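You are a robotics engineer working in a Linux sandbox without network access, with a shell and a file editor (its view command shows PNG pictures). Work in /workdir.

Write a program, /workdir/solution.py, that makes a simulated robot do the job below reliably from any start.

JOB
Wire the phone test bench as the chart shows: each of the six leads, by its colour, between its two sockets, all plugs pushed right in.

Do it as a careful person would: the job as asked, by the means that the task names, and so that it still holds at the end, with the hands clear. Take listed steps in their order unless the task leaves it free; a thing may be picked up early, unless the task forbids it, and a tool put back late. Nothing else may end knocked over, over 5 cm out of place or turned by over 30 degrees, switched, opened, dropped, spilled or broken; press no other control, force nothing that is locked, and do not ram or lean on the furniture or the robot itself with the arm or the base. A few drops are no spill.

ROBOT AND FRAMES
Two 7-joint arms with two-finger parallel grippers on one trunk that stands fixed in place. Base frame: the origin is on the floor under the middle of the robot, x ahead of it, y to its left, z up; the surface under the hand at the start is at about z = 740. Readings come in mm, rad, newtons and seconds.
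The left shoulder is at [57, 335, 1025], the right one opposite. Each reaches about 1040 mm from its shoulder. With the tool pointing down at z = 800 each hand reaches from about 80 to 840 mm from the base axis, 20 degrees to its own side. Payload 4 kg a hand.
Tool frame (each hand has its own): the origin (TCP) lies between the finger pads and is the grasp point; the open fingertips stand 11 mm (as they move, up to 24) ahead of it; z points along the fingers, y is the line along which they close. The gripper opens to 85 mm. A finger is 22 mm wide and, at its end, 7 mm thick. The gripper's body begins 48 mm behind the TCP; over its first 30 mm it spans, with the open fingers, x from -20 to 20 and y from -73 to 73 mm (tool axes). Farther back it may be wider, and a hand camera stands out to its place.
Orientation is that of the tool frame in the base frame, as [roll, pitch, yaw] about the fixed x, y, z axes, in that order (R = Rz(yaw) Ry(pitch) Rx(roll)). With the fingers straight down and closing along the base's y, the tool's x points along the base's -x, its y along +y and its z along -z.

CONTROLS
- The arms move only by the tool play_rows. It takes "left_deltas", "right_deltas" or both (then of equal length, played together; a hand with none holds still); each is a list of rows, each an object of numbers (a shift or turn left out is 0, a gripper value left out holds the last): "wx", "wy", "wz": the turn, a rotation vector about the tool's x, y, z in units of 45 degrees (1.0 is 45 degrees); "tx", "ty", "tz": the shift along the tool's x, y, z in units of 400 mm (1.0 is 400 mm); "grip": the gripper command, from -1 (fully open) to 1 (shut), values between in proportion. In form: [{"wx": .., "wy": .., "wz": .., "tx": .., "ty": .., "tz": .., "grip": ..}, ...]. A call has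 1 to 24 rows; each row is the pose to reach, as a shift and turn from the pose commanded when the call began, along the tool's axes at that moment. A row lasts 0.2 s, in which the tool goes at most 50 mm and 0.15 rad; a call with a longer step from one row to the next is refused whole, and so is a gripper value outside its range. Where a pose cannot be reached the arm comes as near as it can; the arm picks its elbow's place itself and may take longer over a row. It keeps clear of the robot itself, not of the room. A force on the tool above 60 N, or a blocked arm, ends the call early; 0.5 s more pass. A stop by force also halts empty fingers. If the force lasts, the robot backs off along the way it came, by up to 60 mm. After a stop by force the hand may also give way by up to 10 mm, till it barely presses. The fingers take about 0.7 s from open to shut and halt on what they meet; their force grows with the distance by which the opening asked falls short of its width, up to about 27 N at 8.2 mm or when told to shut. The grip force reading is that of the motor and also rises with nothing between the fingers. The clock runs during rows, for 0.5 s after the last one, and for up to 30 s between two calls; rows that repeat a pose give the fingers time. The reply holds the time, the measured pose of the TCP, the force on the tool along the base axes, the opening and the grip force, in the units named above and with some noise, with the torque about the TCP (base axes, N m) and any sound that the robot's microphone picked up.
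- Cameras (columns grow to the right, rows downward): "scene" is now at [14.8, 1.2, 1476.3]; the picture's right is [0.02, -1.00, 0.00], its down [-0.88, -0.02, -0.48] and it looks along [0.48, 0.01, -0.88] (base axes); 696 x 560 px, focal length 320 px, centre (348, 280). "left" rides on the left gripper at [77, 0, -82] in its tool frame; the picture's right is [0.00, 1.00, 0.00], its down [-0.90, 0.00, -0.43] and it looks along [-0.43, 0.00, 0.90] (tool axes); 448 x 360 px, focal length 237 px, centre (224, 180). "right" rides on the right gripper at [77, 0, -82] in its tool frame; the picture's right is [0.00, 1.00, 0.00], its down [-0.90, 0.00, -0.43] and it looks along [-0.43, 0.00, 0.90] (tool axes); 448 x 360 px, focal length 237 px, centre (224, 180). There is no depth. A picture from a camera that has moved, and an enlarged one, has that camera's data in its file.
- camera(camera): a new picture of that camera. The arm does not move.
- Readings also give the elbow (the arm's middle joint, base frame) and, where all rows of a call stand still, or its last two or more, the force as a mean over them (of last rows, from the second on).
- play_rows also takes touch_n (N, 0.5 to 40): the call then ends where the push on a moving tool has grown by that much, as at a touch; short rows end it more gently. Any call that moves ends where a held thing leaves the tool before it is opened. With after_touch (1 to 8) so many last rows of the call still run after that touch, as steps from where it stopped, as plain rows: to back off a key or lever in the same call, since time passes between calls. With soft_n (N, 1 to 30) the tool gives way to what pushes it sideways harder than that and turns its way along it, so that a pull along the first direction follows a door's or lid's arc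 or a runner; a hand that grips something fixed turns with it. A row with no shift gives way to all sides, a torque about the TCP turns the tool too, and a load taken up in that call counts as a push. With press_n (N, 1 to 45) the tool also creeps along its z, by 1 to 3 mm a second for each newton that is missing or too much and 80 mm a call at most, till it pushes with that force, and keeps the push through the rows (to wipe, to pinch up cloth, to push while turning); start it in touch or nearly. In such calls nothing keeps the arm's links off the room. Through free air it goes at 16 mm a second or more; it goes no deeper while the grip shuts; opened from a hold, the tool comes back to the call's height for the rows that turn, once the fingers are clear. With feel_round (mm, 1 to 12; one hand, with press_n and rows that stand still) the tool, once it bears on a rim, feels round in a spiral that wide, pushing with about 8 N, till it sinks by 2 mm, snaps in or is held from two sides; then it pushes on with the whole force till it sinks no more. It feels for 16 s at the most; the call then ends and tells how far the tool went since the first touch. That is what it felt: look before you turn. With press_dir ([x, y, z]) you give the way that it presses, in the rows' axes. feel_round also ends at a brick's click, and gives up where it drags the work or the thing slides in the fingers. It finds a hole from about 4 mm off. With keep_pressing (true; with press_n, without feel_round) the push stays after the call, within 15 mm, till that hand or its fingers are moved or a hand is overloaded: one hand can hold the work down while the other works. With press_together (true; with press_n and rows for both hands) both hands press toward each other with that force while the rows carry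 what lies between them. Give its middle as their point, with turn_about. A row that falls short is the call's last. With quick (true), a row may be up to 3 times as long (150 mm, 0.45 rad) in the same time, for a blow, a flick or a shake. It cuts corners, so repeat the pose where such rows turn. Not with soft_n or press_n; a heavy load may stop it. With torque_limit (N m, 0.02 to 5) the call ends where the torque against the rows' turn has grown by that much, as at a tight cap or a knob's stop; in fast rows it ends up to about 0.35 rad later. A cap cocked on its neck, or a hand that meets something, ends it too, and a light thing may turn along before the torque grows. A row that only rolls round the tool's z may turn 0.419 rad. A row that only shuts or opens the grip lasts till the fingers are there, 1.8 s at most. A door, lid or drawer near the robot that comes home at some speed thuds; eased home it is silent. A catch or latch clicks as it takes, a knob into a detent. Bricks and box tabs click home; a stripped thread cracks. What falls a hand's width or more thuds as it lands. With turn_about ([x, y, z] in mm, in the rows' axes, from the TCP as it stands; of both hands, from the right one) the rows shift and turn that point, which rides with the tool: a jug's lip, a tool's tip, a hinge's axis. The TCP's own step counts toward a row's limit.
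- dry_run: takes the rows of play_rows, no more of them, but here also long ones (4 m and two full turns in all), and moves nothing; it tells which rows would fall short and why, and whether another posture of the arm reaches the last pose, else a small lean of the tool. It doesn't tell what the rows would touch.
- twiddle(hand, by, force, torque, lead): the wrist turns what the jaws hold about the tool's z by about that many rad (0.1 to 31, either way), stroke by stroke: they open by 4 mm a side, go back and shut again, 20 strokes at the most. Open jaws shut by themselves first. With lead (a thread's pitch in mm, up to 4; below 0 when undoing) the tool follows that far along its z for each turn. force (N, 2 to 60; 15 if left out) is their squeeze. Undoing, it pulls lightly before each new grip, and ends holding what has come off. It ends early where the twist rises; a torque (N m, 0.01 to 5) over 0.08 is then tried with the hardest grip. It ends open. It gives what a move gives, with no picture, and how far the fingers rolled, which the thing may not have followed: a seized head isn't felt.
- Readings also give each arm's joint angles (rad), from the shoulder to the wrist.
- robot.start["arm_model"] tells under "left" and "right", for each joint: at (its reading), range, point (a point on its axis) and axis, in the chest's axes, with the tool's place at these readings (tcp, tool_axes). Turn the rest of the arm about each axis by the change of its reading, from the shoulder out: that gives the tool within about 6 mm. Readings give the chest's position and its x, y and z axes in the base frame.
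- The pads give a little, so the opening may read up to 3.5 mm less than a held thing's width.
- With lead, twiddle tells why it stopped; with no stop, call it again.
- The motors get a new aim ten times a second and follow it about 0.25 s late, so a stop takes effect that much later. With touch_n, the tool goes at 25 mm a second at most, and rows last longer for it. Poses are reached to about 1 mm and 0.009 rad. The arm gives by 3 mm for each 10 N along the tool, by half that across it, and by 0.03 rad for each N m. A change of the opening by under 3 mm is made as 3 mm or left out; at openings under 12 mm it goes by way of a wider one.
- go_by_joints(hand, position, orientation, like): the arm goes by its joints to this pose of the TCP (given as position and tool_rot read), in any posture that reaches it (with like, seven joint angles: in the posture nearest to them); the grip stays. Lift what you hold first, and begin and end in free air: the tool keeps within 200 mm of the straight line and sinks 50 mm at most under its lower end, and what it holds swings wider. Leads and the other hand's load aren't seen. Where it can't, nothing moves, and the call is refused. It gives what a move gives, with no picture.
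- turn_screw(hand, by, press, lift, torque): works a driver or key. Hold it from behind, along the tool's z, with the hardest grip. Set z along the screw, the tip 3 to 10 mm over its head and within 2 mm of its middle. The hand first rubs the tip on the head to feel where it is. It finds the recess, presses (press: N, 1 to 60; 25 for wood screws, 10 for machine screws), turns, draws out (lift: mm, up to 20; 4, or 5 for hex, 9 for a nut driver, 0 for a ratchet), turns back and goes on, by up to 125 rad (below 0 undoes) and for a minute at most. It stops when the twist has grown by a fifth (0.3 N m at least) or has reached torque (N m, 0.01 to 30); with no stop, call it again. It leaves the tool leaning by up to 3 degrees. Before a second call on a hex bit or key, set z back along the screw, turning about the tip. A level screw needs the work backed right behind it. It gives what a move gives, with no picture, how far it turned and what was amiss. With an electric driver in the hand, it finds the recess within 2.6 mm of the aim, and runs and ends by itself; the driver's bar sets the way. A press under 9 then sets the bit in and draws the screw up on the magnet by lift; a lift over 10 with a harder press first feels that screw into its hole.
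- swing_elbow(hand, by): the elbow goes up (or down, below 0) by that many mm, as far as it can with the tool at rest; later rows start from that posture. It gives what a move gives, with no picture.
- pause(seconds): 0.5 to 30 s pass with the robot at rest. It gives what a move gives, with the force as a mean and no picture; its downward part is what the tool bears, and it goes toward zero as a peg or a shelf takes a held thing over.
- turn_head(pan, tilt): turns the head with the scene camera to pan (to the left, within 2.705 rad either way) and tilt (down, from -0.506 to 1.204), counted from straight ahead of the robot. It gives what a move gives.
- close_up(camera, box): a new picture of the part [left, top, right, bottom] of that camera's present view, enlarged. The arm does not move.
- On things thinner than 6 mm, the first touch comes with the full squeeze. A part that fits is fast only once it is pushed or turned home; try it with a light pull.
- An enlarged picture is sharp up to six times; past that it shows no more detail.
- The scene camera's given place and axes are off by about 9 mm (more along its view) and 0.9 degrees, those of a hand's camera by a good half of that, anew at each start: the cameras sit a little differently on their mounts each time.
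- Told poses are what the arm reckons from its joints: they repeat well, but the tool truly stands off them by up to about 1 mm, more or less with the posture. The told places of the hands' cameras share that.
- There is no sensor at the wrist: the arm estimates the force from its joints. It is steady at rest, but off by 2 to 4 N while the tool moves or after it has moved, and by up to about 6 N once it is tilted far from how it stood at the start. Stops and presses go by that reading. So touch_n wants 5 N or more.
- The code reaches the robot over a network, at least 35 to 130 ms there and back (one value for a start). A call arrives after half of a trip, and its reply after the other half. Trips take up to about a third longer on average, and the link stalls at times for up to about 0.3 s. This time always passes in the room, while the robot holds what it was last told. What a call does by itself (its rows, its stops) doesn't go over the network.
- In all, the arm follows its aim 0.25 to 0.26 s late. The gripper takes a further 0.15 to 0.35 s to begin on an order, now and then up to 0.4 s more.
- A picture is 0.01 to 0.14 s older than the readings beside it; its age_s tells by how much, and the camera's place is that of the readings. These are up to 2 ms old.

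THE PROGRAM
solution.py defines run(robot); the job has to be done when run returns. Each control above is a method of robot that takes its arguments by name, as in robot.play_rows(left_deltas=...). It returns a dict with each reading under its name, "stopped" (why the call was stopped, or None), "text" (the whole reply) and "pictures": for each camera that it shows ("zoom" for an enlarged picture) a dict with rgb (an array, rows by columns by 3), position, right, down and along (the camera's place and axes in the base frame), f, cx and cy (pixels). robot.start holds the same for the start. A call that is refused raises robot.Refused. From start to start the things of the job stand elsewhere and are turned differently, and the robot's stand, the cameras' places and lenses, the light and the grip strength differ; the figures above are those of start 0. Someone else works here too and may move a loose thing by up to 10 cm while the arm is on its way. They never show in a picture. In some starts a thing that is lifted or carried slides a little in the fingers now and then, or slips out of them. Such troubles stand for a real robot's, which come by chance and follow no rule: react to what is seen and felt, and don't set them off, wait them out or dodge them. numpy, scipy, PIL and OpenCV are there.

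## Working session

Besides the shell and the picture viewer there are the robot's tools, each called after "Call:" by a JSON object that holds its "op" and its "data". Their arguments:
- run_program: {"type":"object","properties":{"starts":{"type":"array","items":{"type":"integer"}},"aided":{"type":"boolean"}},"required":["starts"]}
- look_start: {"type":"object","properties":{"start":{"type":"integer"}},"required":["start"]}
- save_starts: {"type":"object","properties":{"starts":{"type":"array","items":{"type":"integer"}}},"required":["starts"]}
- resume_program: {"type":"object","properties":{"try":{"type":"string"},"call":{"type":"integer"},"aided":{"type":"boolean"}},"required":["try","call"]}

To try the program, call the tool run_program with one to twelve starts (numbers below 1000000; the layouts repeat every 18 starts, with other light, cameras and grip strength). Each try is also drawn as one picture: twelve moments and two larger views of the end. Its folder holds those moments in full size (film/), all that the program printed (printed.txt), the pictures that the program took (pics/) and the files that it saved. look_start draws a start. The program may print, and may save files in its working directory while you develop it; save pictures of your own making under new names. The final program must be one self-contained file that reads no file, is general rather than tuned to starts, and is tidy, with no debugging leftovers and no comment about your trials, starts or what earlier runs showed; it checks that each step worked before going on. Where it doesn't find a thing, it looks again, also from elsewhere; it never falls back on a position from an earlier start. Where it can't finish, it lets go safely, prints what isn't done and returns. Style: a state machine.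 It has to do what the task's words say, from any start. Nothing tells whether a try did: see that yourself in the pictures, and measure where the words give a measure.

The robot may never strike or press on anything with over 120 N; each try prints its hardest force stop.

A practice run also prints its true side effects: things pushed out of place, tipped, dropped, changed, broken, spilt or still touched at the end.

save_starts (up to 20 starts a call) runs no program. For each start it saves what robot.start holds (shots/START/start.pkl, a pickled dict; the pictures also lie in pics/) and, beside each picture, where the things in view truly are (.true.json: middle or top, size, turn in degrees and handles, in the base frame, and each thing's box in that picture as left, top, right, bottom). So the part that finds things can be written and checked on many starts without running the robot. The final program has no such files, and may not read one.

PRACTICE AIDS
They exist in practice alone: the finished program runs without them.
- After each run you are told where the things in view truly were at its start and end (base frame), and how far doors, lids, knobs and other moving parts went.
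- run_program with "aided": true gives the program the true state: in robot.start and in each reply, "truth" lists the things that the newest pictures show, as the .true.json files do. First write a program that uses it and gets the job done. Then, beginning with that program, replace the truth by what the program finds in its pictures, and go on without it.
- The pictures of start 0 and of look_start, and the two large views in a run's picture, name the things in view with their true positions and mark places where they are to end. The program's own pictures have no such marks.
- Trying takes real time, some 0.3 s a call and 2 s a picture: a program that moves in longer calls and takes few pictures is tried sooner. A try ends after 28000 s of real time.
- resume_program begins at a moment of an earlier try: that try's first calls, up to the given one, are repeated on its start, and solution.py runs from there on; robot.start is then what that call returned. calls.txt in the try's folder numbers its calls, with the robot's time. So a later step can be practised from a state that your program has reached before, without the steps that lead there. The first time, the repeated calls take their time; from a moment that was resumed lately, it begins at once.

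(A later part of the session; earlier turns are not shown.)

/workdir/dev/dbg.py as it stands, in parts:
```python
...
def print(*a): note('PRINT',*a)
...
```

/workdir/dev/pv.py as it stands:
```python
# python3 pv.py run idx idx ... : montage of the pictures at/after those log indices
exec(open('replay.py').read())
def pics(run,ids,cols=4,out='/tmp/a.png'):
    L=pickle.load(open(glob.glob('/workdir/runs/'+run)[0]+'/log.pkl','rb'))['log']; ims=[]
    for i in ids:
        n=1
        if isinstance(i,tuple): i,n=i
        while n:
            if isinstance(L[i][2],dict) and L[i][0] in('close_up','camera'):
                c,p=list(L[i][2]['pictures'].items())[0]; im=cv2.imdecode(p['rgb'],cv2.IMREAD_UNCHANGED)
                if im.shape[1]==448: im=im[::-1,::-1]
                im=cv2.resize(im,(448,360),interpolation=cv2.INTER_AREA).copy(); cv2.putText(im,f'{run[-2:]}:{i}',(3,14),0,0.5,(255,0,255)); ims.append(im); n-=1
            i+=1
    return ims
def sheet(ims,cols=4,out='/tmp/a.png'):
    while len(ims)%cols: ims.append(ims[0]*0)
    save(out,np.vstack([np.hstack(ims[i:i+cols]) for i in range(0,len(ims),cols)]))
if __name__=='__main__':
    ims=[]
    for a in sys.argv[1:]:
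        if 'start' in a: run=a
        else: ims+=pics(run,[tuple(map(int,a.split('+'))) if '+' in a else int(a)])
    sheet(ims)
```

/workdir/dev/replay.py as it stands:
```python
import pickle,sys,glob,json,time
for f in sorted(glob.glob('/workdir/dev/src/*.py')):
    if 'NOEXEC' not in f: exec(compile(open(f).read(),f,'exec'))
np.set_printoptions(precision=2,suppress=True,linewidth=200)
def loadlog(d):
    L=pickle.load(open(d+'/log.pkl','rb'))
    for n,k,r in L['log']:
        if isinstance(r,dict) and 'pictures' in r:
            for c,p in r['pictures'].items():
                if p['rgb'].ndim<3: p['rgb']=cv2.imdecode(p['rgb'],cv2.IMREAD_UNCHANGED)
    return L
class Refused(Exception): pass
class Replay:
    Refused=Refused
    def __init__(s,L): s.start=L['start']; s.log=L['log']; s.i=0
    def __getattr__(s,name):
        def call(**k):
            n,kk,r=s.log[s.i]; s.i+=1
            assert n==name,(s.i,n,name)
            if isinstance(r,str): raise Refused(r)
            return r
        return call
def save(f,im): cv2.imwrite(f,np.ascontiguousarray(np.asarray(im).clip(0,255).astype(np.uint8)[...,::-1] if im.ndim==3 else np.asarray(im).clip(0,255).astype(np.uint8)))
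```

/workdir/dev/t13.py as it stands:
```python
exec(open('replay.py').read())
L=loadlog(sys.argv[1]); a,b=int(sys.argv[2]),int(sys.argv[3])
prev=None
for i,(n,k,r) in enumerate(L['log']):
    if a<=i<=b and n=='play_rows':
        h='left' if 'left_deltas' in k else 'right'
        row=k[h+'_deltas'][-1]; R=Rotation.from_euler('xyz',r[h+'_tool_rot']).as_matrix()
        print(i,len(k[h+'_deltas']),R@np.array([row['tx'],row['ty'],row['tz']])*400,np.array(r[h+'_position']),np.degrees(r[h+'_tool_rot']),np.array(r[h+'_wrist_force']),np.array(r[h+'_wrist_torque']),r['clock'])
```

```bash
cd /workdir/dev; cat > t35.py <<'E'
import sys,glob,re,numpy as np
cols=sys.argv[1].split(',')
for d in sorted(sum([glob.glob(f'/workdir/runs/{a}*') for a in sys.argv[2:]],[])):
    out=None
    def flush():
        if out and odd: print(out)
    for l in open(d+'/notes.txt'):
        w=l.split(); v=[float(x) for x in re.findall(r'-?\d+\.?\d*',l)]
        if l.startswith('=='):
            flush(); odd=False; np_=0
            out=(d[-11:].replace('_start',':').strip('/')+' '+w[1][:3]+' '+w[2][:3]+'.'+w[3][:3]+' '+w[4][0]+w[5]+' @'+w[-2]) if w[1] in cols else None
        elif out is None: continue
        elif l.startswith('  fine'): out+=f' z{v[2]:.1f} roll{np.degrees(np.arctan2(v[4],v[5])):.0f}'
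        elif l.startswith('  grip'): out+=f' g{v[2]}'
        elif l.startswith('  hold'): out+=f' h{v[0]:.1f},{v[1]:.1f}'
        elif l.startswith('  socket'): out+=f' s{v[1]:.1f}'
        elif l.startswith('  rim'): out+=f' rim{v[0]:.1f}'
        elif l.startswith('  poke'): out+=f' k{v[1]:.1f}'; np_+=1; odd|=np_>3
        elif l.startswith('  twist'): out+=f' T{v[0]:.0f}'
        elif l.startswith('  found'): out+=f' f{v[2]}'
        elif l.startswith('  push'):
            if w[-1]=='True' and out.endswith('*'): continue
            if v[6]>12 or w[-1]=='True': out+=f' {-v[1]:.1f}@{v[6]:.0f}'+'*'*(w[-1]=='True'); odd|=v[6]>20
        elif l.startswith('  wiggle'): out+=f' {w[1]}{v[0]:.0f}>{v[1]}'+'*'*(w[-1]=='True'); odd=True
    flush()
E
python3 t35.py white,blue 016 017 020 | cut -c1-520
```

```text
016:16 whi tes.in l45 @275 z5.0 roll5 g15.8 h-4.8,-0.7 h-2.7,-0.1 s-1.2 rim8.4 k0.0 k0.0 k0.0 k0.0 4.2@12 4.1@14 3.7@15 -0.3@12* h-4.8,-0.0
016:3 whi sup.usb l45 @173 z4.0 roll1 g15.8 h0.6,0.7 h-0.1,-0.3 s1.0 rim-0.1 k0.0 k0.0 k0.0 k0.0 k0.0 k0.0 k0.9 k-0.9 k0.9 k0.9 k-0.9 k-0.9 k0.9 k-0.9 k0.9 k-0.9 k0.0 k0.0
016:3 blu pho.usb r45 @393 z4.1 roll-2 g13.2 h0.7,-0.6 h0.6,-0.1 s-0.4 rim0.5 k0.0 k0.0 k0.0 k0.0 3.7@13 3.5@14 3.1@16 0.0@12* h-0.3,0.2
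016:3 whi sup.usb l45 @441 z8.1 roll99 g9.2 h0.2,0.2 h0.0,0.0 s0.6 rim0.7 k0.0 k0.0 k0.0 k0.0 k0.0 k0.9 k-0.9 k-0.9 k0.9 k-0.9 k-0.9 k0.9 k-0.9 k-0.9 k0.9 k-0.9 k-0.9 k0.0 k0.0
016:3 whi sup.usb r45 @529 z8.5 roll80 g8.9 h-3.6,-0.7 h0.7,0.8 s0.4 rim3.3 k0.0 k0.0 k0.0 k0.0 4.2@12 4.0@15 3.7@16 -0.6@12* h-0.1,0.2
016:5 whi tes.in l45 @189 z3.7 roll-1 g16.0 h0.9,-0.8 h-3.9,-0.3 s0.0 rim3.6 k0.0 k0.0 k0.0 k0.0 k0.0 k0.0 k0.0 5.2@12 4.9@14 4.6@16 -0.1@11* h-4.4,-0.1
016:5 blu tes.out l30 @259 z3.5 roll1 g16.0 h0.6,-1.5 h0.2,-0.0 s0.4 rim-0.3 k0.0 k0.0 k0.0 k0.0 4.8@13 4.2@16 3.8@17 3.8@18 -0.7@14* h-3.6,0.7
016:5 blu tes.out l37 @793 z6.2 roll-26 g16.4 h0.7,-0.6 h0.6,0.1 s0.3 rim0.7 k0.0 k0.0 k0.0 k0.0 k0.0 k0.0 k0.9 k-0.9 k-0.9 6.5@12 6.4@13 5.9@13 5.4@15 5.1@17 4.6@19 4.5@20 3.0@22 0.5@20 -1.2@20 -1.9@20 -3.0@21 h-5.1,-0.4 5.1@15 5.1@16 5.2@18 5.1@20 5.2@22 4.8@23 3.7@24 2.9@24 3.0@27 2.9@28 3.0@31 3.0@32 3.0@35 3.1@36 h-5.4,-0.2 6.6@12 6.3@14 6.3@15 6.4@17 6.4@18 6.5@21 6.5@22 6.5@25 6.5@26 6.5@28 6.6@29 6.5@32 6.6@33 6.5@36 6.6@37 h0.8,-0.4
017:19 blu pho.usb r61 @356 z5.2 roll-3 g13.2 h0.2,0.2 h0.5,0.5 s-0.4 rim0.7 k2.1 k2.4 f-0.9 4.4@13 4.4@17 4.0@18 3.8@20 3.2@21 3.0@22 1.7@24 h-1.8,-0.5 4.3@13 3.8@15 3.2@17 1.0@16*
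020:24 whi sup.usb r45 @280 z6.3 roll89 g8.8 h1.0,-0.0 h-0.2,0.1 s-0.8 rim-1.1 k0.9 k1.0 T9 k2.0 f-0.5 6.4@12 6.3@14 6.4@14 6.3@18 h0.3,0.2 Y-4>6.4 Y0>6.2 X4>6.2 X0>6.0 Y4>6.1 Y0>6.0 X-4>4.0 X0>4.0 4.0@14 3.9@16 3.9@17 3.8@19 3.9@22 h1.0,0.2 Y-7>2.7 Y0>2.0 X4>2.3 X0>1.9 Y7>1.0 Y0>0.3 X-4>-2.1*
020:25 whi tes.in l30 @326 z2.6 roll2 g16.5 h1.4,1.0 h-0.1,0.6 s0.9 rim0.2 k1.3 k1.9 T9 k1.6 T-9 k2.1 f-0.2 6.3@14 6.0@15 5.9@17 5.9@18 5.9@20 h-1.5,-0.3 Y-4>7.6 Y0>6.9 X4>5.8 X0>5.5 Y4>5.1 Y0>5.2 X-4>5.0 X0>4.9 4.9@13 4.9@15 4.8@16 0.6@13*
020:25 blu pho.usb r45 @436 z3.7 roll-2 g13.2 h0.5,0.7 h0.1,0.2 s-0.2 rim0.9 k1.2 k2.6 f-1.3 4.2@14 4.2@17 4.2@18 3.9@19 h-0.4,-0.2 Y-4>3.5 Y0>0.6*
020:28 whi sup.usb r45 @261 z4.2 roll-0 g16.0 h0.5,0.0 h0.5,-0.7 s-0.6 rim0.1 k0.8 k0.8 T9 k1.9 T-9 k1.9 f0.3 6.5@13 6.4@15 6.4@16 6.4@17 h-0.8,-0.1 Y-4>7.3 Y0>7.3 X4>5.4 X0>5.3 Y4>5.1 Y0>4.8 X-4>4.7 X0>4.5 4.5@14 4.2@15 3.9@17 -0.1@15*
020:28 whi tes.in l45 @325 z3.1 roll-1 g16.4 h1.4,0.5 h-0.5,0.1 s0.1 rim-0.1 k1.3 k2.0 f-0.5 6.4@14 6.4@15 6.3@17 h0.1,-0.5 Y-4>4.7 Y0>4.0 X4>3.8 X0>3.5 Y4>3.1 Y0>3.3 X-4>3.0 X0>-0.7*
020:28 blu tes.out r45 @592 z4.5 roll9 g16.4 h0.3,-0.8 h-0.2,0.1 s-0.6 rim1.5 k-0.1 k-0.2 k1.5 k2.2 f1.1 6.4@12 6.3@14 6.3@15 6.1@17 6.0@18 3.7@17 3.4@20 h-0.5,0.0 Y-4>4.0 Y0>-0.1*
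020:30 whi tes.in l45 @292 z1.9 roll1 g16.5 h0.1,-0.0 h0.1,0.2 s0.8 rim0.2 k0.3 k0.5 k0.9 T9 k2.4 f-3.8 5.9@14 5.8@15 5.8@17 5.8@18 5.6@19 h-1.6,-0.1 Y-4>7.5 Y0>7.1 X4>7.5 X0>7.0 Y4>6.9 Y0>7.2 X-4>6.9 X0>6.7 6.7@13 6.6@14 6.3@16 h-0.0,-0.1 Y-7>6.1 Y0>4.8 X4>4.3 X0>4.2 Y7>3.3 Y0>4.1 X-4>3.5 X0>3.5 3.5@12 3.5@15 3.5@16 3.5@18 3.4@19 2.9@20 h-2.1,-0.1
020:30 blu pho.usb r45 @428 z5.0 roll-11 g13.2 h-1.1,-0.6 h-0.1,0.1 s-0.2 rim0.5 k1.0 k2.1 f-1.4 4.7@14 4.5@16 4.0@16 3.3@16 h-1.7,-0.0 Y-4>4.3 Y0>2.7 X4>2.5 X0>2.5 Y4>1.5 Y0>2.5 X-4>2.3 X0>2.4 2.4@14 2.4@16 2.4@19 2.4@20 2.5@22 h-0.3,0.1 Y-7>4.6 Y0>2.8 X4>3.0 X0>2.7 Y7>0.9 Y0>2.7 X-4>2.8 X0>2.7 2.6@13 2.7@15 2.6@18 2.6@19 2.7@22 2.8@24 2.7@27 h-2.0,-0.2
020:32 blu pho.usb l37 @371 z3.9 roll-2 g13.3 h0.6,0.3 h-0.0,0.1 s-1.0 rim-0.4 k1.0 k1.2 T9 k1.8 T-9 k2.6 f-1.3 4.3@13 4.2@14 3.9@16 3.7@17 -0.6@14*
020:33 whi tes.in l45 @251 z3.9 roll-2 g16.1 h1.0,0.1 h-0.9,0.0 s-0.0 rim0.6 k1.2 k1.9 T9 k1.8 T-9 k1.9 f0.2 6.4@13 6.4@16 h0.0,-0.1 Y-4>6.4 Y0>6.2 X4>4.3 X0>4.1 Y4>3.9 Y0>3.8 X-4>3.6 X0>3.3 3.3@12 1.7@12 -0.7@12*
020:33 blu pho.usb r53 @408 z4.7 roll-1 g13.2 h0.2,0.1 h0.5,0.4 s-0.2 rim0.2 k1.4 k2.7 f-0.6 4.0@12 3.9@13 3.5@15 3.3@16 2.6@17 1.7@18 h-2.5,0.1 Y-4>1.4*
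020:35 blu tes.out r30 @410 z4.7 roll3 g16.0 h-0.6,-0.7 h-0.1,0.1 s0.2 rim0.5 k1.2 k1.9 T9 k1.6 T-9 k1.7 k0.5 k0.5 T9 k1.9 T-9 k1.7 k1.2 k2.3 f-0.8 4.5@13 4.4@15 4.1@16 -0.3@13*
```

```bash
cd /workdir/dev; grep -E '^(==|plugs \{.[a-z]|TROUBLE|  free|  lay|  replanned)' ../runs/020_start35/notes.txt | cut -c1-150; grep -h -E '^(==|  free)' ../runs/020_start{24,25,28,29,30,32,33}/notes.txt | grep -B1 'free.*False' | grep -v '^--' | paste - - | awk '{$8=$9=$10=$11=$12=$13=$14=$15=$16=$17=""; print}' | cut -c1-150 | head -40
```

```text
== red supply plus left 30 2.4 [-50.57 345.17   5.5 ] 90 floor 0.8 call 51 96.3
  free [-42.23  33.18   5.5 ] [-96, -80] [False, False]
  lay [-175.81   21.48    5.  ] 0 0 66
plugs {'red': [[-107.0, 33.0, 6.0, -160, 0.87]]}
== unplug red call 106 209.1
  lay [-128.33  359.26    5.  ] 0 0 117
plugs {'red': [[-26.0, 211.0, 5.0, 85, 0.93]]}
== unplug red call 150 308.5
  lay [-175.81  316.52    5.  ] 0 0 161
plugs {'red': [[-49.0, 227.0, 5.0, 95, 0.86]]}
== unplug red call 200 415.3
TROUBLE the red lead is better begun at its other end 211
== white supply usb right 45 1.7 [-112.67   30.95    4.45] 85 floor 0.8 call 224 479.3
  free [-100.1  -176.76    4.45] [-116, -100, -121] [True, True, True]
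plugs {'white': [[-85.0, -171.0, 4.0, -115, 0.88]]}
== unplug white call 271 553.1
  lay [-163.98 -115.12    5.  ] 0 0 280
plugs {'white': [[-139.0, -141.0, 4.0, -125, 0.93]]}
== white tester in left 45 1.9 [-139.27 -140.87    4.45] -125 floor 0.8 call 317 646.3
== blue phone usb right 45 1.3 [ -39.4  -421.6     4.45] -80 floor 0.8 call 363 714.9
  free [-100.86  -71.21    4.45] [92, 108, 124] [True, True, True]
plugs {'blue': [[-102.0, -47.0, 4.0, 120, 0.9]]}
== blue tester out right 30 2.4 [-102.24  -46.9     4.45] 120 floor 0.8 call 410 794.1
== green supply earth left 45 1.2 [-176.65   87.12    5.5 ] -90 floor 4.4 call 467 885.2
  free [-163.09  376.99    5.5 ] [79, 95, 148] [True, True, True]
plugs {'green': [[-121.0, 386.0, 5.0, 175, 0.92]]}
== green earth point left 30 3.9 [-120.51  386.48    5.5 ] 175 floor 0.8 call 510 954.4
TROUBLE there is no room to look at the plug 511
plugs {'green': [[-121.0, 386.0, 5.0, 175, 0.91]]}
== green earth point left 30 3.9 [-120.51  386.48    5.5 ] 175 floor 0.8 call 517 984.1
TROUBLE there is no room to look at the plug 519
plugs {'green': [[-121.0, 386.0, 5.0, 175, 0.91]]}
== unplug green call 525 1014.3
  lay [-162.78  381.59    5.  ] 0 0 534
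plugs {'green': [[-119.0, 405.0, 6.0, 145, 0.94]]}
== green earth point left 30 2.5 [-119.04  405.27    5.5 ] 145 floor 0.8 call 567 1096.1
== black supply minus left 45 1.4 [-205.67  394.21    5.5 ] 90 floor 0.8 call 611 1177.7
  free [-179.54 -238.21    5.5 ] [-96, -80, -124] [True, True, True]
plugs {'black': [[-179.0, -259.0, 6.0, -85, 0.79]]}
== black phone minus right 45 1.8 [-179.44 -259.06    5.5 ] -85 floor 0.8 call 654 1259.1
== yellow phone plus right 30 3.0 [ -51.57 -217.09    5.5 ] -90 floor 0.8 call 705 1345.7
  free [-55.93 112.15   5.5 ] [92, 108, 113] [False, True, False]
  lay [-168.74   27.16    5.  ] 0 0 720
plugs {'yellow': [[-132.0, 67.0, 6.0, 130, 0.9]]}
== yellow meter out right 37 2.1 [-131.59   66.73    5.5 ] 130 floor 4.4 call 762 1468.7
TROUBLE something is in the fingers' way 772
plugs {'yellow': [[-142.0, 81.0, 6.0, 130, 0.92]]}
== yellow meter out right 45 1.7 [-141.59   80.74    5.5 ] 130 floor 0.8 call 779 1493.6
TROUBLE the yellow plug does not snap into meter out 842
plugs {'yellow': [[-140.0, 80.0, 6.0, 135, 0.88]]}
== unplug yellow call 855 1601.0
  lay [-166.28  -38.33    5.  ] 0 0 866
plugs {'yellow': [[-156.0, -34.0, 6.0, -135, 0.93]]}
== yellow meter out left 45 1.4 [-156.5   -33.88    5.5 ] -135 floor 0.8 call 907 1716.3
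== red meter in left 45 1.3 [-91.71  35.39   5.5 ] -65 floor 0.8 call 953 1780.6
  free [-61.5  275.34   5.5 ] [97, 113, 117] [False, False, False]
  lay [-175.81  186.52    5.  ] 0 0 968
plugs {'red': [[-51.0, 119.0, 5.0, 150, 0.91]]}
== unplug red call 1009 1879.2
  lay [-128.33  229.26    5.  ] 0 0 1019
plugs {'red': [[-70.0, 137.0, 6.0, 140, 0.89]]}
== unplug red call 1053 1962.7
  lay [-175.81  186.52    5.  ] 0 0 1063
plugs {'red': [[-49.0, 118.0, 6.0, 140, 0.91]]}
== unplug red call 1098 2049.0
TROUBLE the red lead is better begun at its other end 1108
== red meter in left 45 1.6 [-94.6   36.61   5.5 ] -55 floor 0.8 call 1121 2094.7
  free [-10.64  91.83   5.5 ] [152, 168] [False, False]
  lay [-209.66  132.35    5.  ] 0 0 1136
plugs {'red': [[-62.0, 55.0, 6.0, 105, 0.95]]}
== unplug red call 1170 2187.9
  lay [-128.33  229.26    5.  ] 0 0 1180
plugs {'red': [[-36.0, 81.0, 6.0, 70, 0.93]]}
== unplug red call 1214 2275.0
  lay [-175.81  186.52    5.  ] 0 0 1224
plugs {'red': [[-87.0, 133.0, 5.0, 85, 0.95]]}
== red supply plus left 45 2.3 [-87.38 132.98   5.5 ] 85 floor 0.8 call 1258 2364.4
== doubt meter in call 1316 2451.6
== yellow phone plus right 45 1.8           238.8 free [-50.46 103.28 5.5 ] [86, 102, 112] [False, False, False]
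== white tester in right 45 2.0           free [-45.43 -37.91 4.45] [74, 90] [True, False]
== red meter in left 45 1.2           free [-44.51 279.25 5.5 ] [92, 108, 114] [False, False, False]
== yellow phone plus right 30 3.8           278.3 free [-41.58 93.07 5.5 ] [86, 102, 111] [False, False, False]
== red meter in left 45 1.2           free [-48.68 278.32 5.5 ] [93, 109, 115] [False, False, False]
== yellow phone plus right 30 3.8           260.2 free [-41.58 93.06 5.5 ] [86, 102, 111] [False, False, False]
== black phone minus right 45 1.3           free [-85.23 309.19 5.5 ] [90, 106, 112] [True, False, False]
== red supply plus left 37 2.7           free [-50.89 37.19 5.5 ] [-97, -81] [False, False]
== yellow phone plus left 45 1.2           262.6 free [-61.91 111.23 5.5 ] [92, 108, 114] [False, True, False]
== white supply usb right 45 1.3           [ -47.46 -189.09 4.45] [-101, -85, -112] [False, False, False]
== red meter in left 45 1.2           free [-75.79 271.15 5.5 ] [100, 116, 120] [False, False, False]
== yellow phone plus right 45 1.7           257.3 free [-63.08 110.52 5.5 ] [93, 109, 114] [False, True, False]
== red meter in left 45 1.2           free [-74.87 271.27 5.5 ] [100, 116, 120] [False, False, False]
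== yellow phone plus left 37 1.7           253.0 free [-71.02 109.13 5.5 ] [94, 110, 115] [False, True, False]
== white tester in left 45 1.4           free [-45.52 -59.11 4.45] [83, 99] [False, False]
== red meter in left 45 1.2           free [-79.65 269.8 5.5 ] [101, 117, 121] [False, False, False]
== yellow phone plus left 37 1.8           262.1 free [-43.56 113.95 5.5 ] [89, 105, 111] [False, False, False]
== blue tester out right 45 1.4           [ -80.05 -398.95 4.45] [-90, -74, -120] [True, True, False]
```

```bash
cd /workdir/dev; cat setup.py; python3 pv.py 020_start35 49 103 147 197 506 1006 1050 1095
```

```text
exec(open('t6.py').read().split("for s in range(18)")[0])
def put(a,q):
    p,R=a.chain.forward(q)[:2]
    a.reading=dict(a.reading,**{a.name+'_joint angles':q,a.name+'_position':p,a.name+'_tool_rot':Rotation.from_matrix(R).as_euler('xyz')}); a.aim=a.pose
def note(*a): pass
def setup(s):
    d=data[s]; robot=Fake(d); robot.start=d['start']; J=Job(robot); J.bench=Bench(J.cameras); J.table=Table(J.cameras,J.bench); J.planner=Planner(J.arms,J.room,J.bench,J.table); J.cameras.error=d['error']; J.bench.origin=d['origin']
    J.table.look(); J.room.furnish(J.bench.origin,[])
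    for a in J.arms: put(a,PARKING); a.parked=True
    return J
```

View /tmp/a.png

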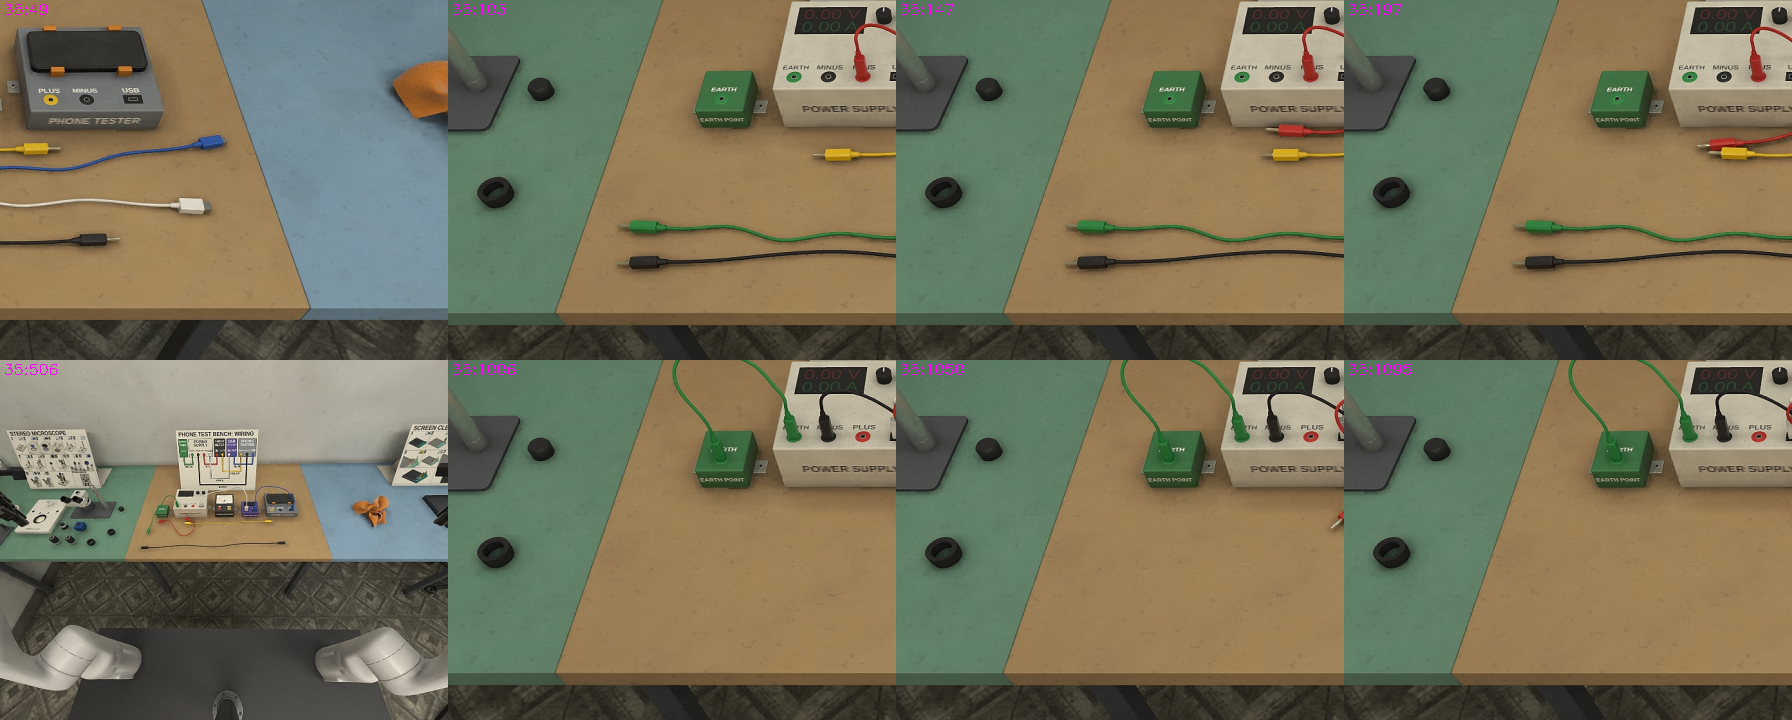

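```bash
cd /workdir/dev; python3 pv.py 020_start35 50 105 149 199 1008 1052 1097 1169 1213 1257 1120 952; python3 t13.py ../runs/020_start35 112 122
```

```text
113 20 [-0.33  0.97 48.47] [688.8 169.7 876.8] [179.79  59.99 180.02] [ 0.6 -1.8  0.7] [-0.1   0.26  0.37] 238.8
114 3 [-0.01  0.05  2.42] [689.  169.6 879.9] [179.79  59.99 180.02] [ 0.5 -2.8  0.8] [-0.04  0.19  0.52] 239.9
116 5 [-29.43  -0.22 -20.41] [659.1 169.  859.3] [179.79  59.99 179.91] [ 1.7 -2.9  1.1] [-0.03  0.22  0.6 ] 242.0
117 20 [-81.46 158.28 150.94] [ 578.1  328.5 1009.7] [179.68  59.99 179.91] [ 1.1 -1.9 -0.1] [-0.09  0.06  0.36] 252.9
118 14 [-16.3   31.68  30.16] [ 561.8  360.1 1039.5] [179.79  59.99 180.02] [ 1.  -2.1 -0.2] [-0.23  0.06  0.29] 257.3
119 20 [  67.45 -131.1  -124.79] [628.9 228.3 914.7] [179.79  59.99 180.02] [ 0.6 -1.1  0.8] [-0.24  0.28  0.22] 261.8
120 9 [ 30.24 -59.06 -56.15] [659.2 169.5 858.7] [179.79  59.99 179.91] [-0.9 -1.6  2. ] [-0.05  0.53  0.28] 264.2
121 7 [29.76 -0.78 19.85] [689.5 169.3 878.9] [179.79  59.99 180.02] [ 0.4 -2.  -1. ] [-0.22  0.02  0.2 ] 266.5
```

View /tmp/a.png

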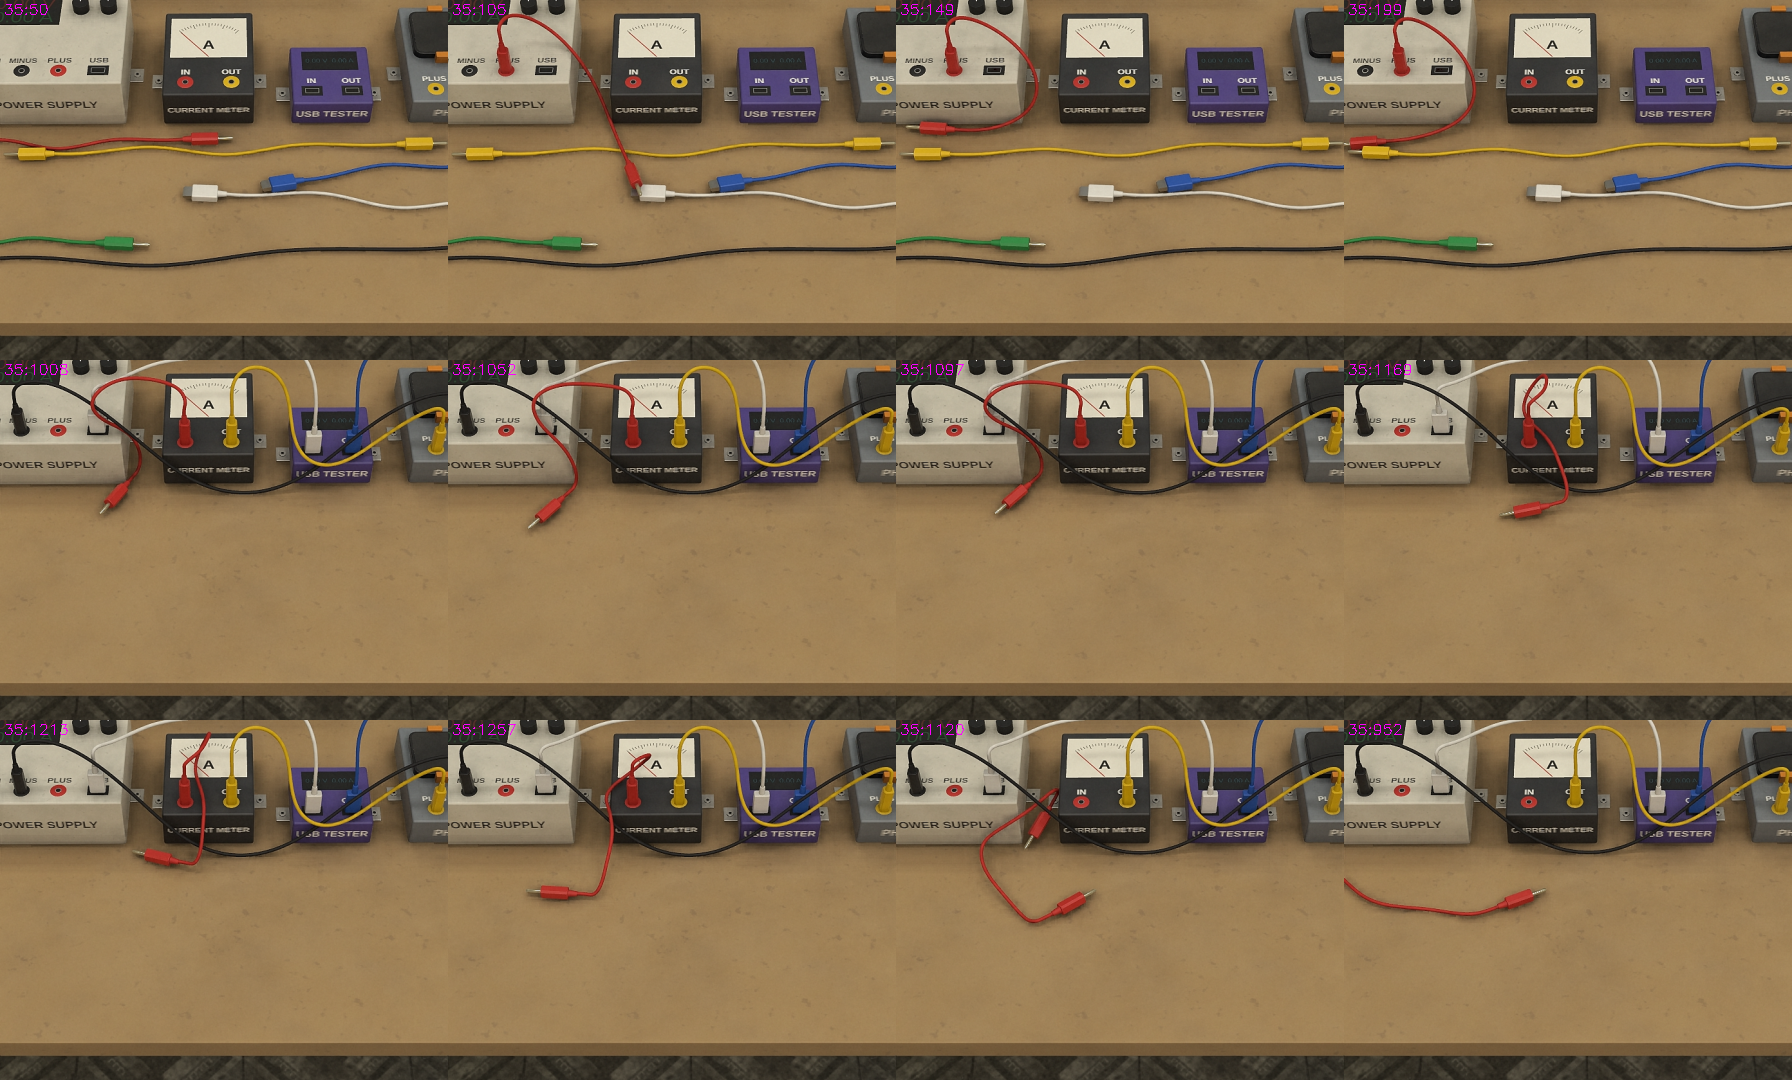

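```bash
cd /workdir/dev; sed 's/if out and odd: print(out)/if out: print(("ODD " if odd else "    ")+out)/' t35.py > /tmp/t36.py; python3 /tmp/t36.py white,blue 017 020 | grep -v pho.usb | awk '{s=""; for(i=1;i<=NF;i++){ if($i ~ /@[0-9]+\*?$/ && $i !~ /^@/) break; s=s" "$i}; print s}' | sed 's/ @[0-9]*//' | cut -c1-125 | sort -k8,8 | awk '{print}' | sort -t g -k2,2 | head -70
```

```text
 017:20 whi tes.in r30 z4.7 roll3 g15.8 h0.1,1.2 h0.1,0.1 s0.4 rim-0.2 k1.9 k2.4 f-0.4
 020:32 whi tes.in l45 z3.9 roll1 g15.8 h1.1,-0.2 h-0.6,0.1 s-0.8 rim0.3 k1.8 k3.5 f-0.6
 017:20 blu tes.out r45 z2.7 roll-2 g15.8 h1.6,1.0 h-0.0,0.6 s0.6 rim-0.8 k1.9 k2.7 f-0.8
 017:20 whi sup.usb r45 z3.7 roll1 g15.8 h2.0,1.1 h0.1,0.4 s-0.2 rim-0.8 k1.1 k2.0 f-0.8
 020:32 blu tes.out r45 z5.0 roll-2 g15.8 h2.1,0.9 h-0.5,-0.1 s-0.0 rim0.1 k1.6 k2.4 f-0.7
 020:30 whi tes.in r30 z3.8 roll-1 g15.9 h1.2,-0.4 h-0.6,-0.3 s-0.2 rim0.4 k1.8 k2.5 f-0.4
 020:30 whi sup.usb r45 z3.9 roll1 g15.9 h1.2,-1.2 h-0.0,0.0 s0.2 rim0.3 k1.5 k2.5 f-1.1
 017:18 whi tes.in l45 z4.2 roll1 g15.9 h1.3,-0.6 h-1.3,-0.0 s-1.1 rim0.4 k1.4 k2.1 f-1.0
 017:18 whi sup.usb r45 z3.0 roll-0 g15.9 h1.4,0.6 h-1.0,0.5 s0.3 rim0.4 k1.8 k2.2 f-0.0
 020:30 blu tes.out r45 z5.4 roll-9 g15.9 h1.7,-0.4 h-0.9,-0.0 s0.0 rim1.2 k2.0 k2.4 f0.0
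 017:18 blu tes.out r45 z3.5 roll-2 g15.9 h3.0,0.7 h-1.3,0.1 s0.4 rim-0.4 k2.0 k3.6 f-0.3
 017:27 whi tes.in l45 z6.3 roll9 g16.0 h-0.3,-0.2 h0.8,-0.4 s-0.6 rim-0.2 k1.7 k2.5 f-1.2
 020:25 blu tes.out r45 z3.8 roll-1 g16.0 h-0.3,0.5 h-0.6,0.5 s0.4 rim0.8 k1.7 k2.4 f0.3
 020:25 whi sup.usb r45 z4.3 roll-0 g16.0 h-0.3,0.6 h-0.0,0.1 s0.1 rim0.4 k1.4 k2.1 f-0.5
 ODD 020:35 blu tes.out r30 z4.7 roll3 g16.0 h-0.6,-0.7 h-0.1,0.1 s0.2 rim0.5 k1.2 k1.9 T9 k1.6 T-9 k1.7 k0.5 k0.5 T9 k1.9 T-
 020:35 whi sup.usb r45 z4.3 roll-1 g16.0 h-1.3,-0.7 h0.0,-0.1 s-0.4 rim0.6 k1.6 k2.2 f-0.4
 020:24 blu tes.out r53 z2.5 roll-1 g16.0 h0.1,-0.1 h-0.1,-0.1 s0.2 rim-0.1 k2.1 k3.8 f-0.8
 017:19 whi sup.usb r37 z4.1 roll-1 g16.0 h0.2,-0.0 h0.2,-0.0 s-0.2 rim0.3 k1.4 k2.3 f-0.4
 017:26 whi tes.in l45 z3.8 roll1 g16.0 h0.3,-0.0 h-0.2,0.0 s0.5 rim0.5 k1.5 k2.2 f-0.8
 ODD 020:28 whi sup.usb r45 z4.2 roll-0 g16.0 h0.5,0.0 h0.5,-0.7 s-0.6 rim0.1 k0.8 k0.8 T9 k1.9 T-9 k1.9 f0.3
 017:22 whi tes.in l45 z6.1 roll2 g16.0 h0.5,0.4 h-1.0,0.1 s-0.5 rim0.5 k1.6 k2.2 f-1.6
 020:29 whi tes.in l45 z4.9 roll-1 g16.0 h0.6,-0.3 h-0.5,-0.1 s1.2 rim0.5 k1.7 k2.1 f-0.8
 020:29 whi sup.usb r45 z4.2 roll-1 g16.0 h0.7,-0.4 h-0.1,0.1 s0.2 rim-1.2 k0.2 k1.4 k2.1 f-3.0
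 020:35 whi tes.in l45 z2.2 roll1 g16.0 h0.8,-0.1 h0.5,0.0 s0.8 rim-0.2 k1.4 k2.0 f-0.6
 017:19 whi tes.in l45 z3.2 roll-1 g16.0 h0.8,0.3 h-0.3,0.0 s-0.0 rim0.7 k1.4 k2.2 f-0.4
 017:26 whi sup.usb r45 z5.4 roll-0 g16.0 h1.0,0.2 h1.0,0.1 s-0.4 rim0.1 k1.8 k2.4 f-1.0
 017:19 blu tes.out r61 z4.5 roll-1 g16.0 h1.1,-0.3 h0.1,-0.1 s-0.4 rim0.2 k2.0 k3.7 f-0.2
 017:22 blu tes.out r53 z4.0 roll5 g16.0 h1.8,1.8 h0.1,-0.0 s0.2 rim-1.1 k1.2 k2.6 f-1.3
 017:27 blu tes.out r45 z4.7 roll5 g16.0 h2.1,0.4 h-0.1,-0.1 s0.6 rim-1.3 k2.0 k2.9 f-0.5
 017:27 whi sup.usb r45 z4.4 roll-1 g16.0 h2.1,0.7 h0.1,-0.1 s-0.2 rim-1.3 k1.4 k2.1 f0.1
 017:26 blu tes.out r53 z4.9 roll4 g16.0 h2.2,-0.0 h-0.5,0.2 s-0.4 rim0.1 k1.9 k2.7 f-1.0
 017:22 whi sup.usb r45 z4.1 roll-0 g16.0 h2.6,0.3 h-0.1,0.4 s0.2 rim-0.4 k1.4 k2.5 f-0.9
 020:24 whi tes.in r45 z3.1 roll-0 g16.0 h3.2,-0.3 h-1.2,0.2 s0.4 rim-0.1 k1.7 k3.4 f-1.1
 ODD 020:33 whi tes.in l45 z3.9 roll-2 g16.1 h1.0,0.1 h-0.9,0.0 s-0.0 rim0.6 k1.2 k1.9 T9 k1.8 T-9 k1.9 f0.2
 020:33 blu tes.out r45 z4.1 roll1 g16.1 h1.2,-0.1 h0.6,0.1 s-0.2 rim-0.1 k0.1 k1.7 k2.5 f-2.5
 020:33 whi sup.usb r45 z4.4 roll0 g16.1 h1.2,0.1 h-0.2,-0.0 s-0.2 rim0.5 k1.5 k2.1 f-0.5
 020:29 blu tes.out r45 z4.4 roll5 g16.3 h0.4,-0.6 h-0.1,-0.1 s0.2 rim-0.9 k0.1 k1.7 k2.6 f-1.8
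 ODD 020:28 blu tes.out r45 z4.5 roll9 g16.4 h0.3,-0.8 h-0.2,0.1 s-0.6 rim1.5 k-0.1 k-0.2 k1.5 k2.2 f1.1
 ODD 020:28 whi tes.in l45 z3.1 roll-1 g16.4 h1.4,0.5 h-0.5,0.1 s0.1 rim-0.1 k1.3 k2.0 f-0.5
 ODD 020:30 whi tes.in l45 z1.9 roll1 g16.5 h0.1,-0.0 h0.1,0.2 s0.8 rim0.2 k0.3 k0.5 k0.9 T9 k2.4 f-3.8
 ODD 020:25 whi tes.in l30 z2.6 roll2 g16.5 h1.4,1.0 h-0.1,0.6 s0.9 rim0.2 k1.3 k1.9 T9 k1.6 T-9 k2.1 f-0.2
 ODD 020:24 whi sup.usb r45 z6.3 roll89 g8.8 h1.0,-0.0 h-0.2,0.1 s-0.8 rim-1.1 k0.9 k1.0 T9 k2.0 f-0.5
 020:32 whi sup.usb r45 z8.5 roll90 g9.4 h1.8,0.5 h-0.5,0.0 s-1.4 rim0.3 k0.9 k2.6 f-2.0
```

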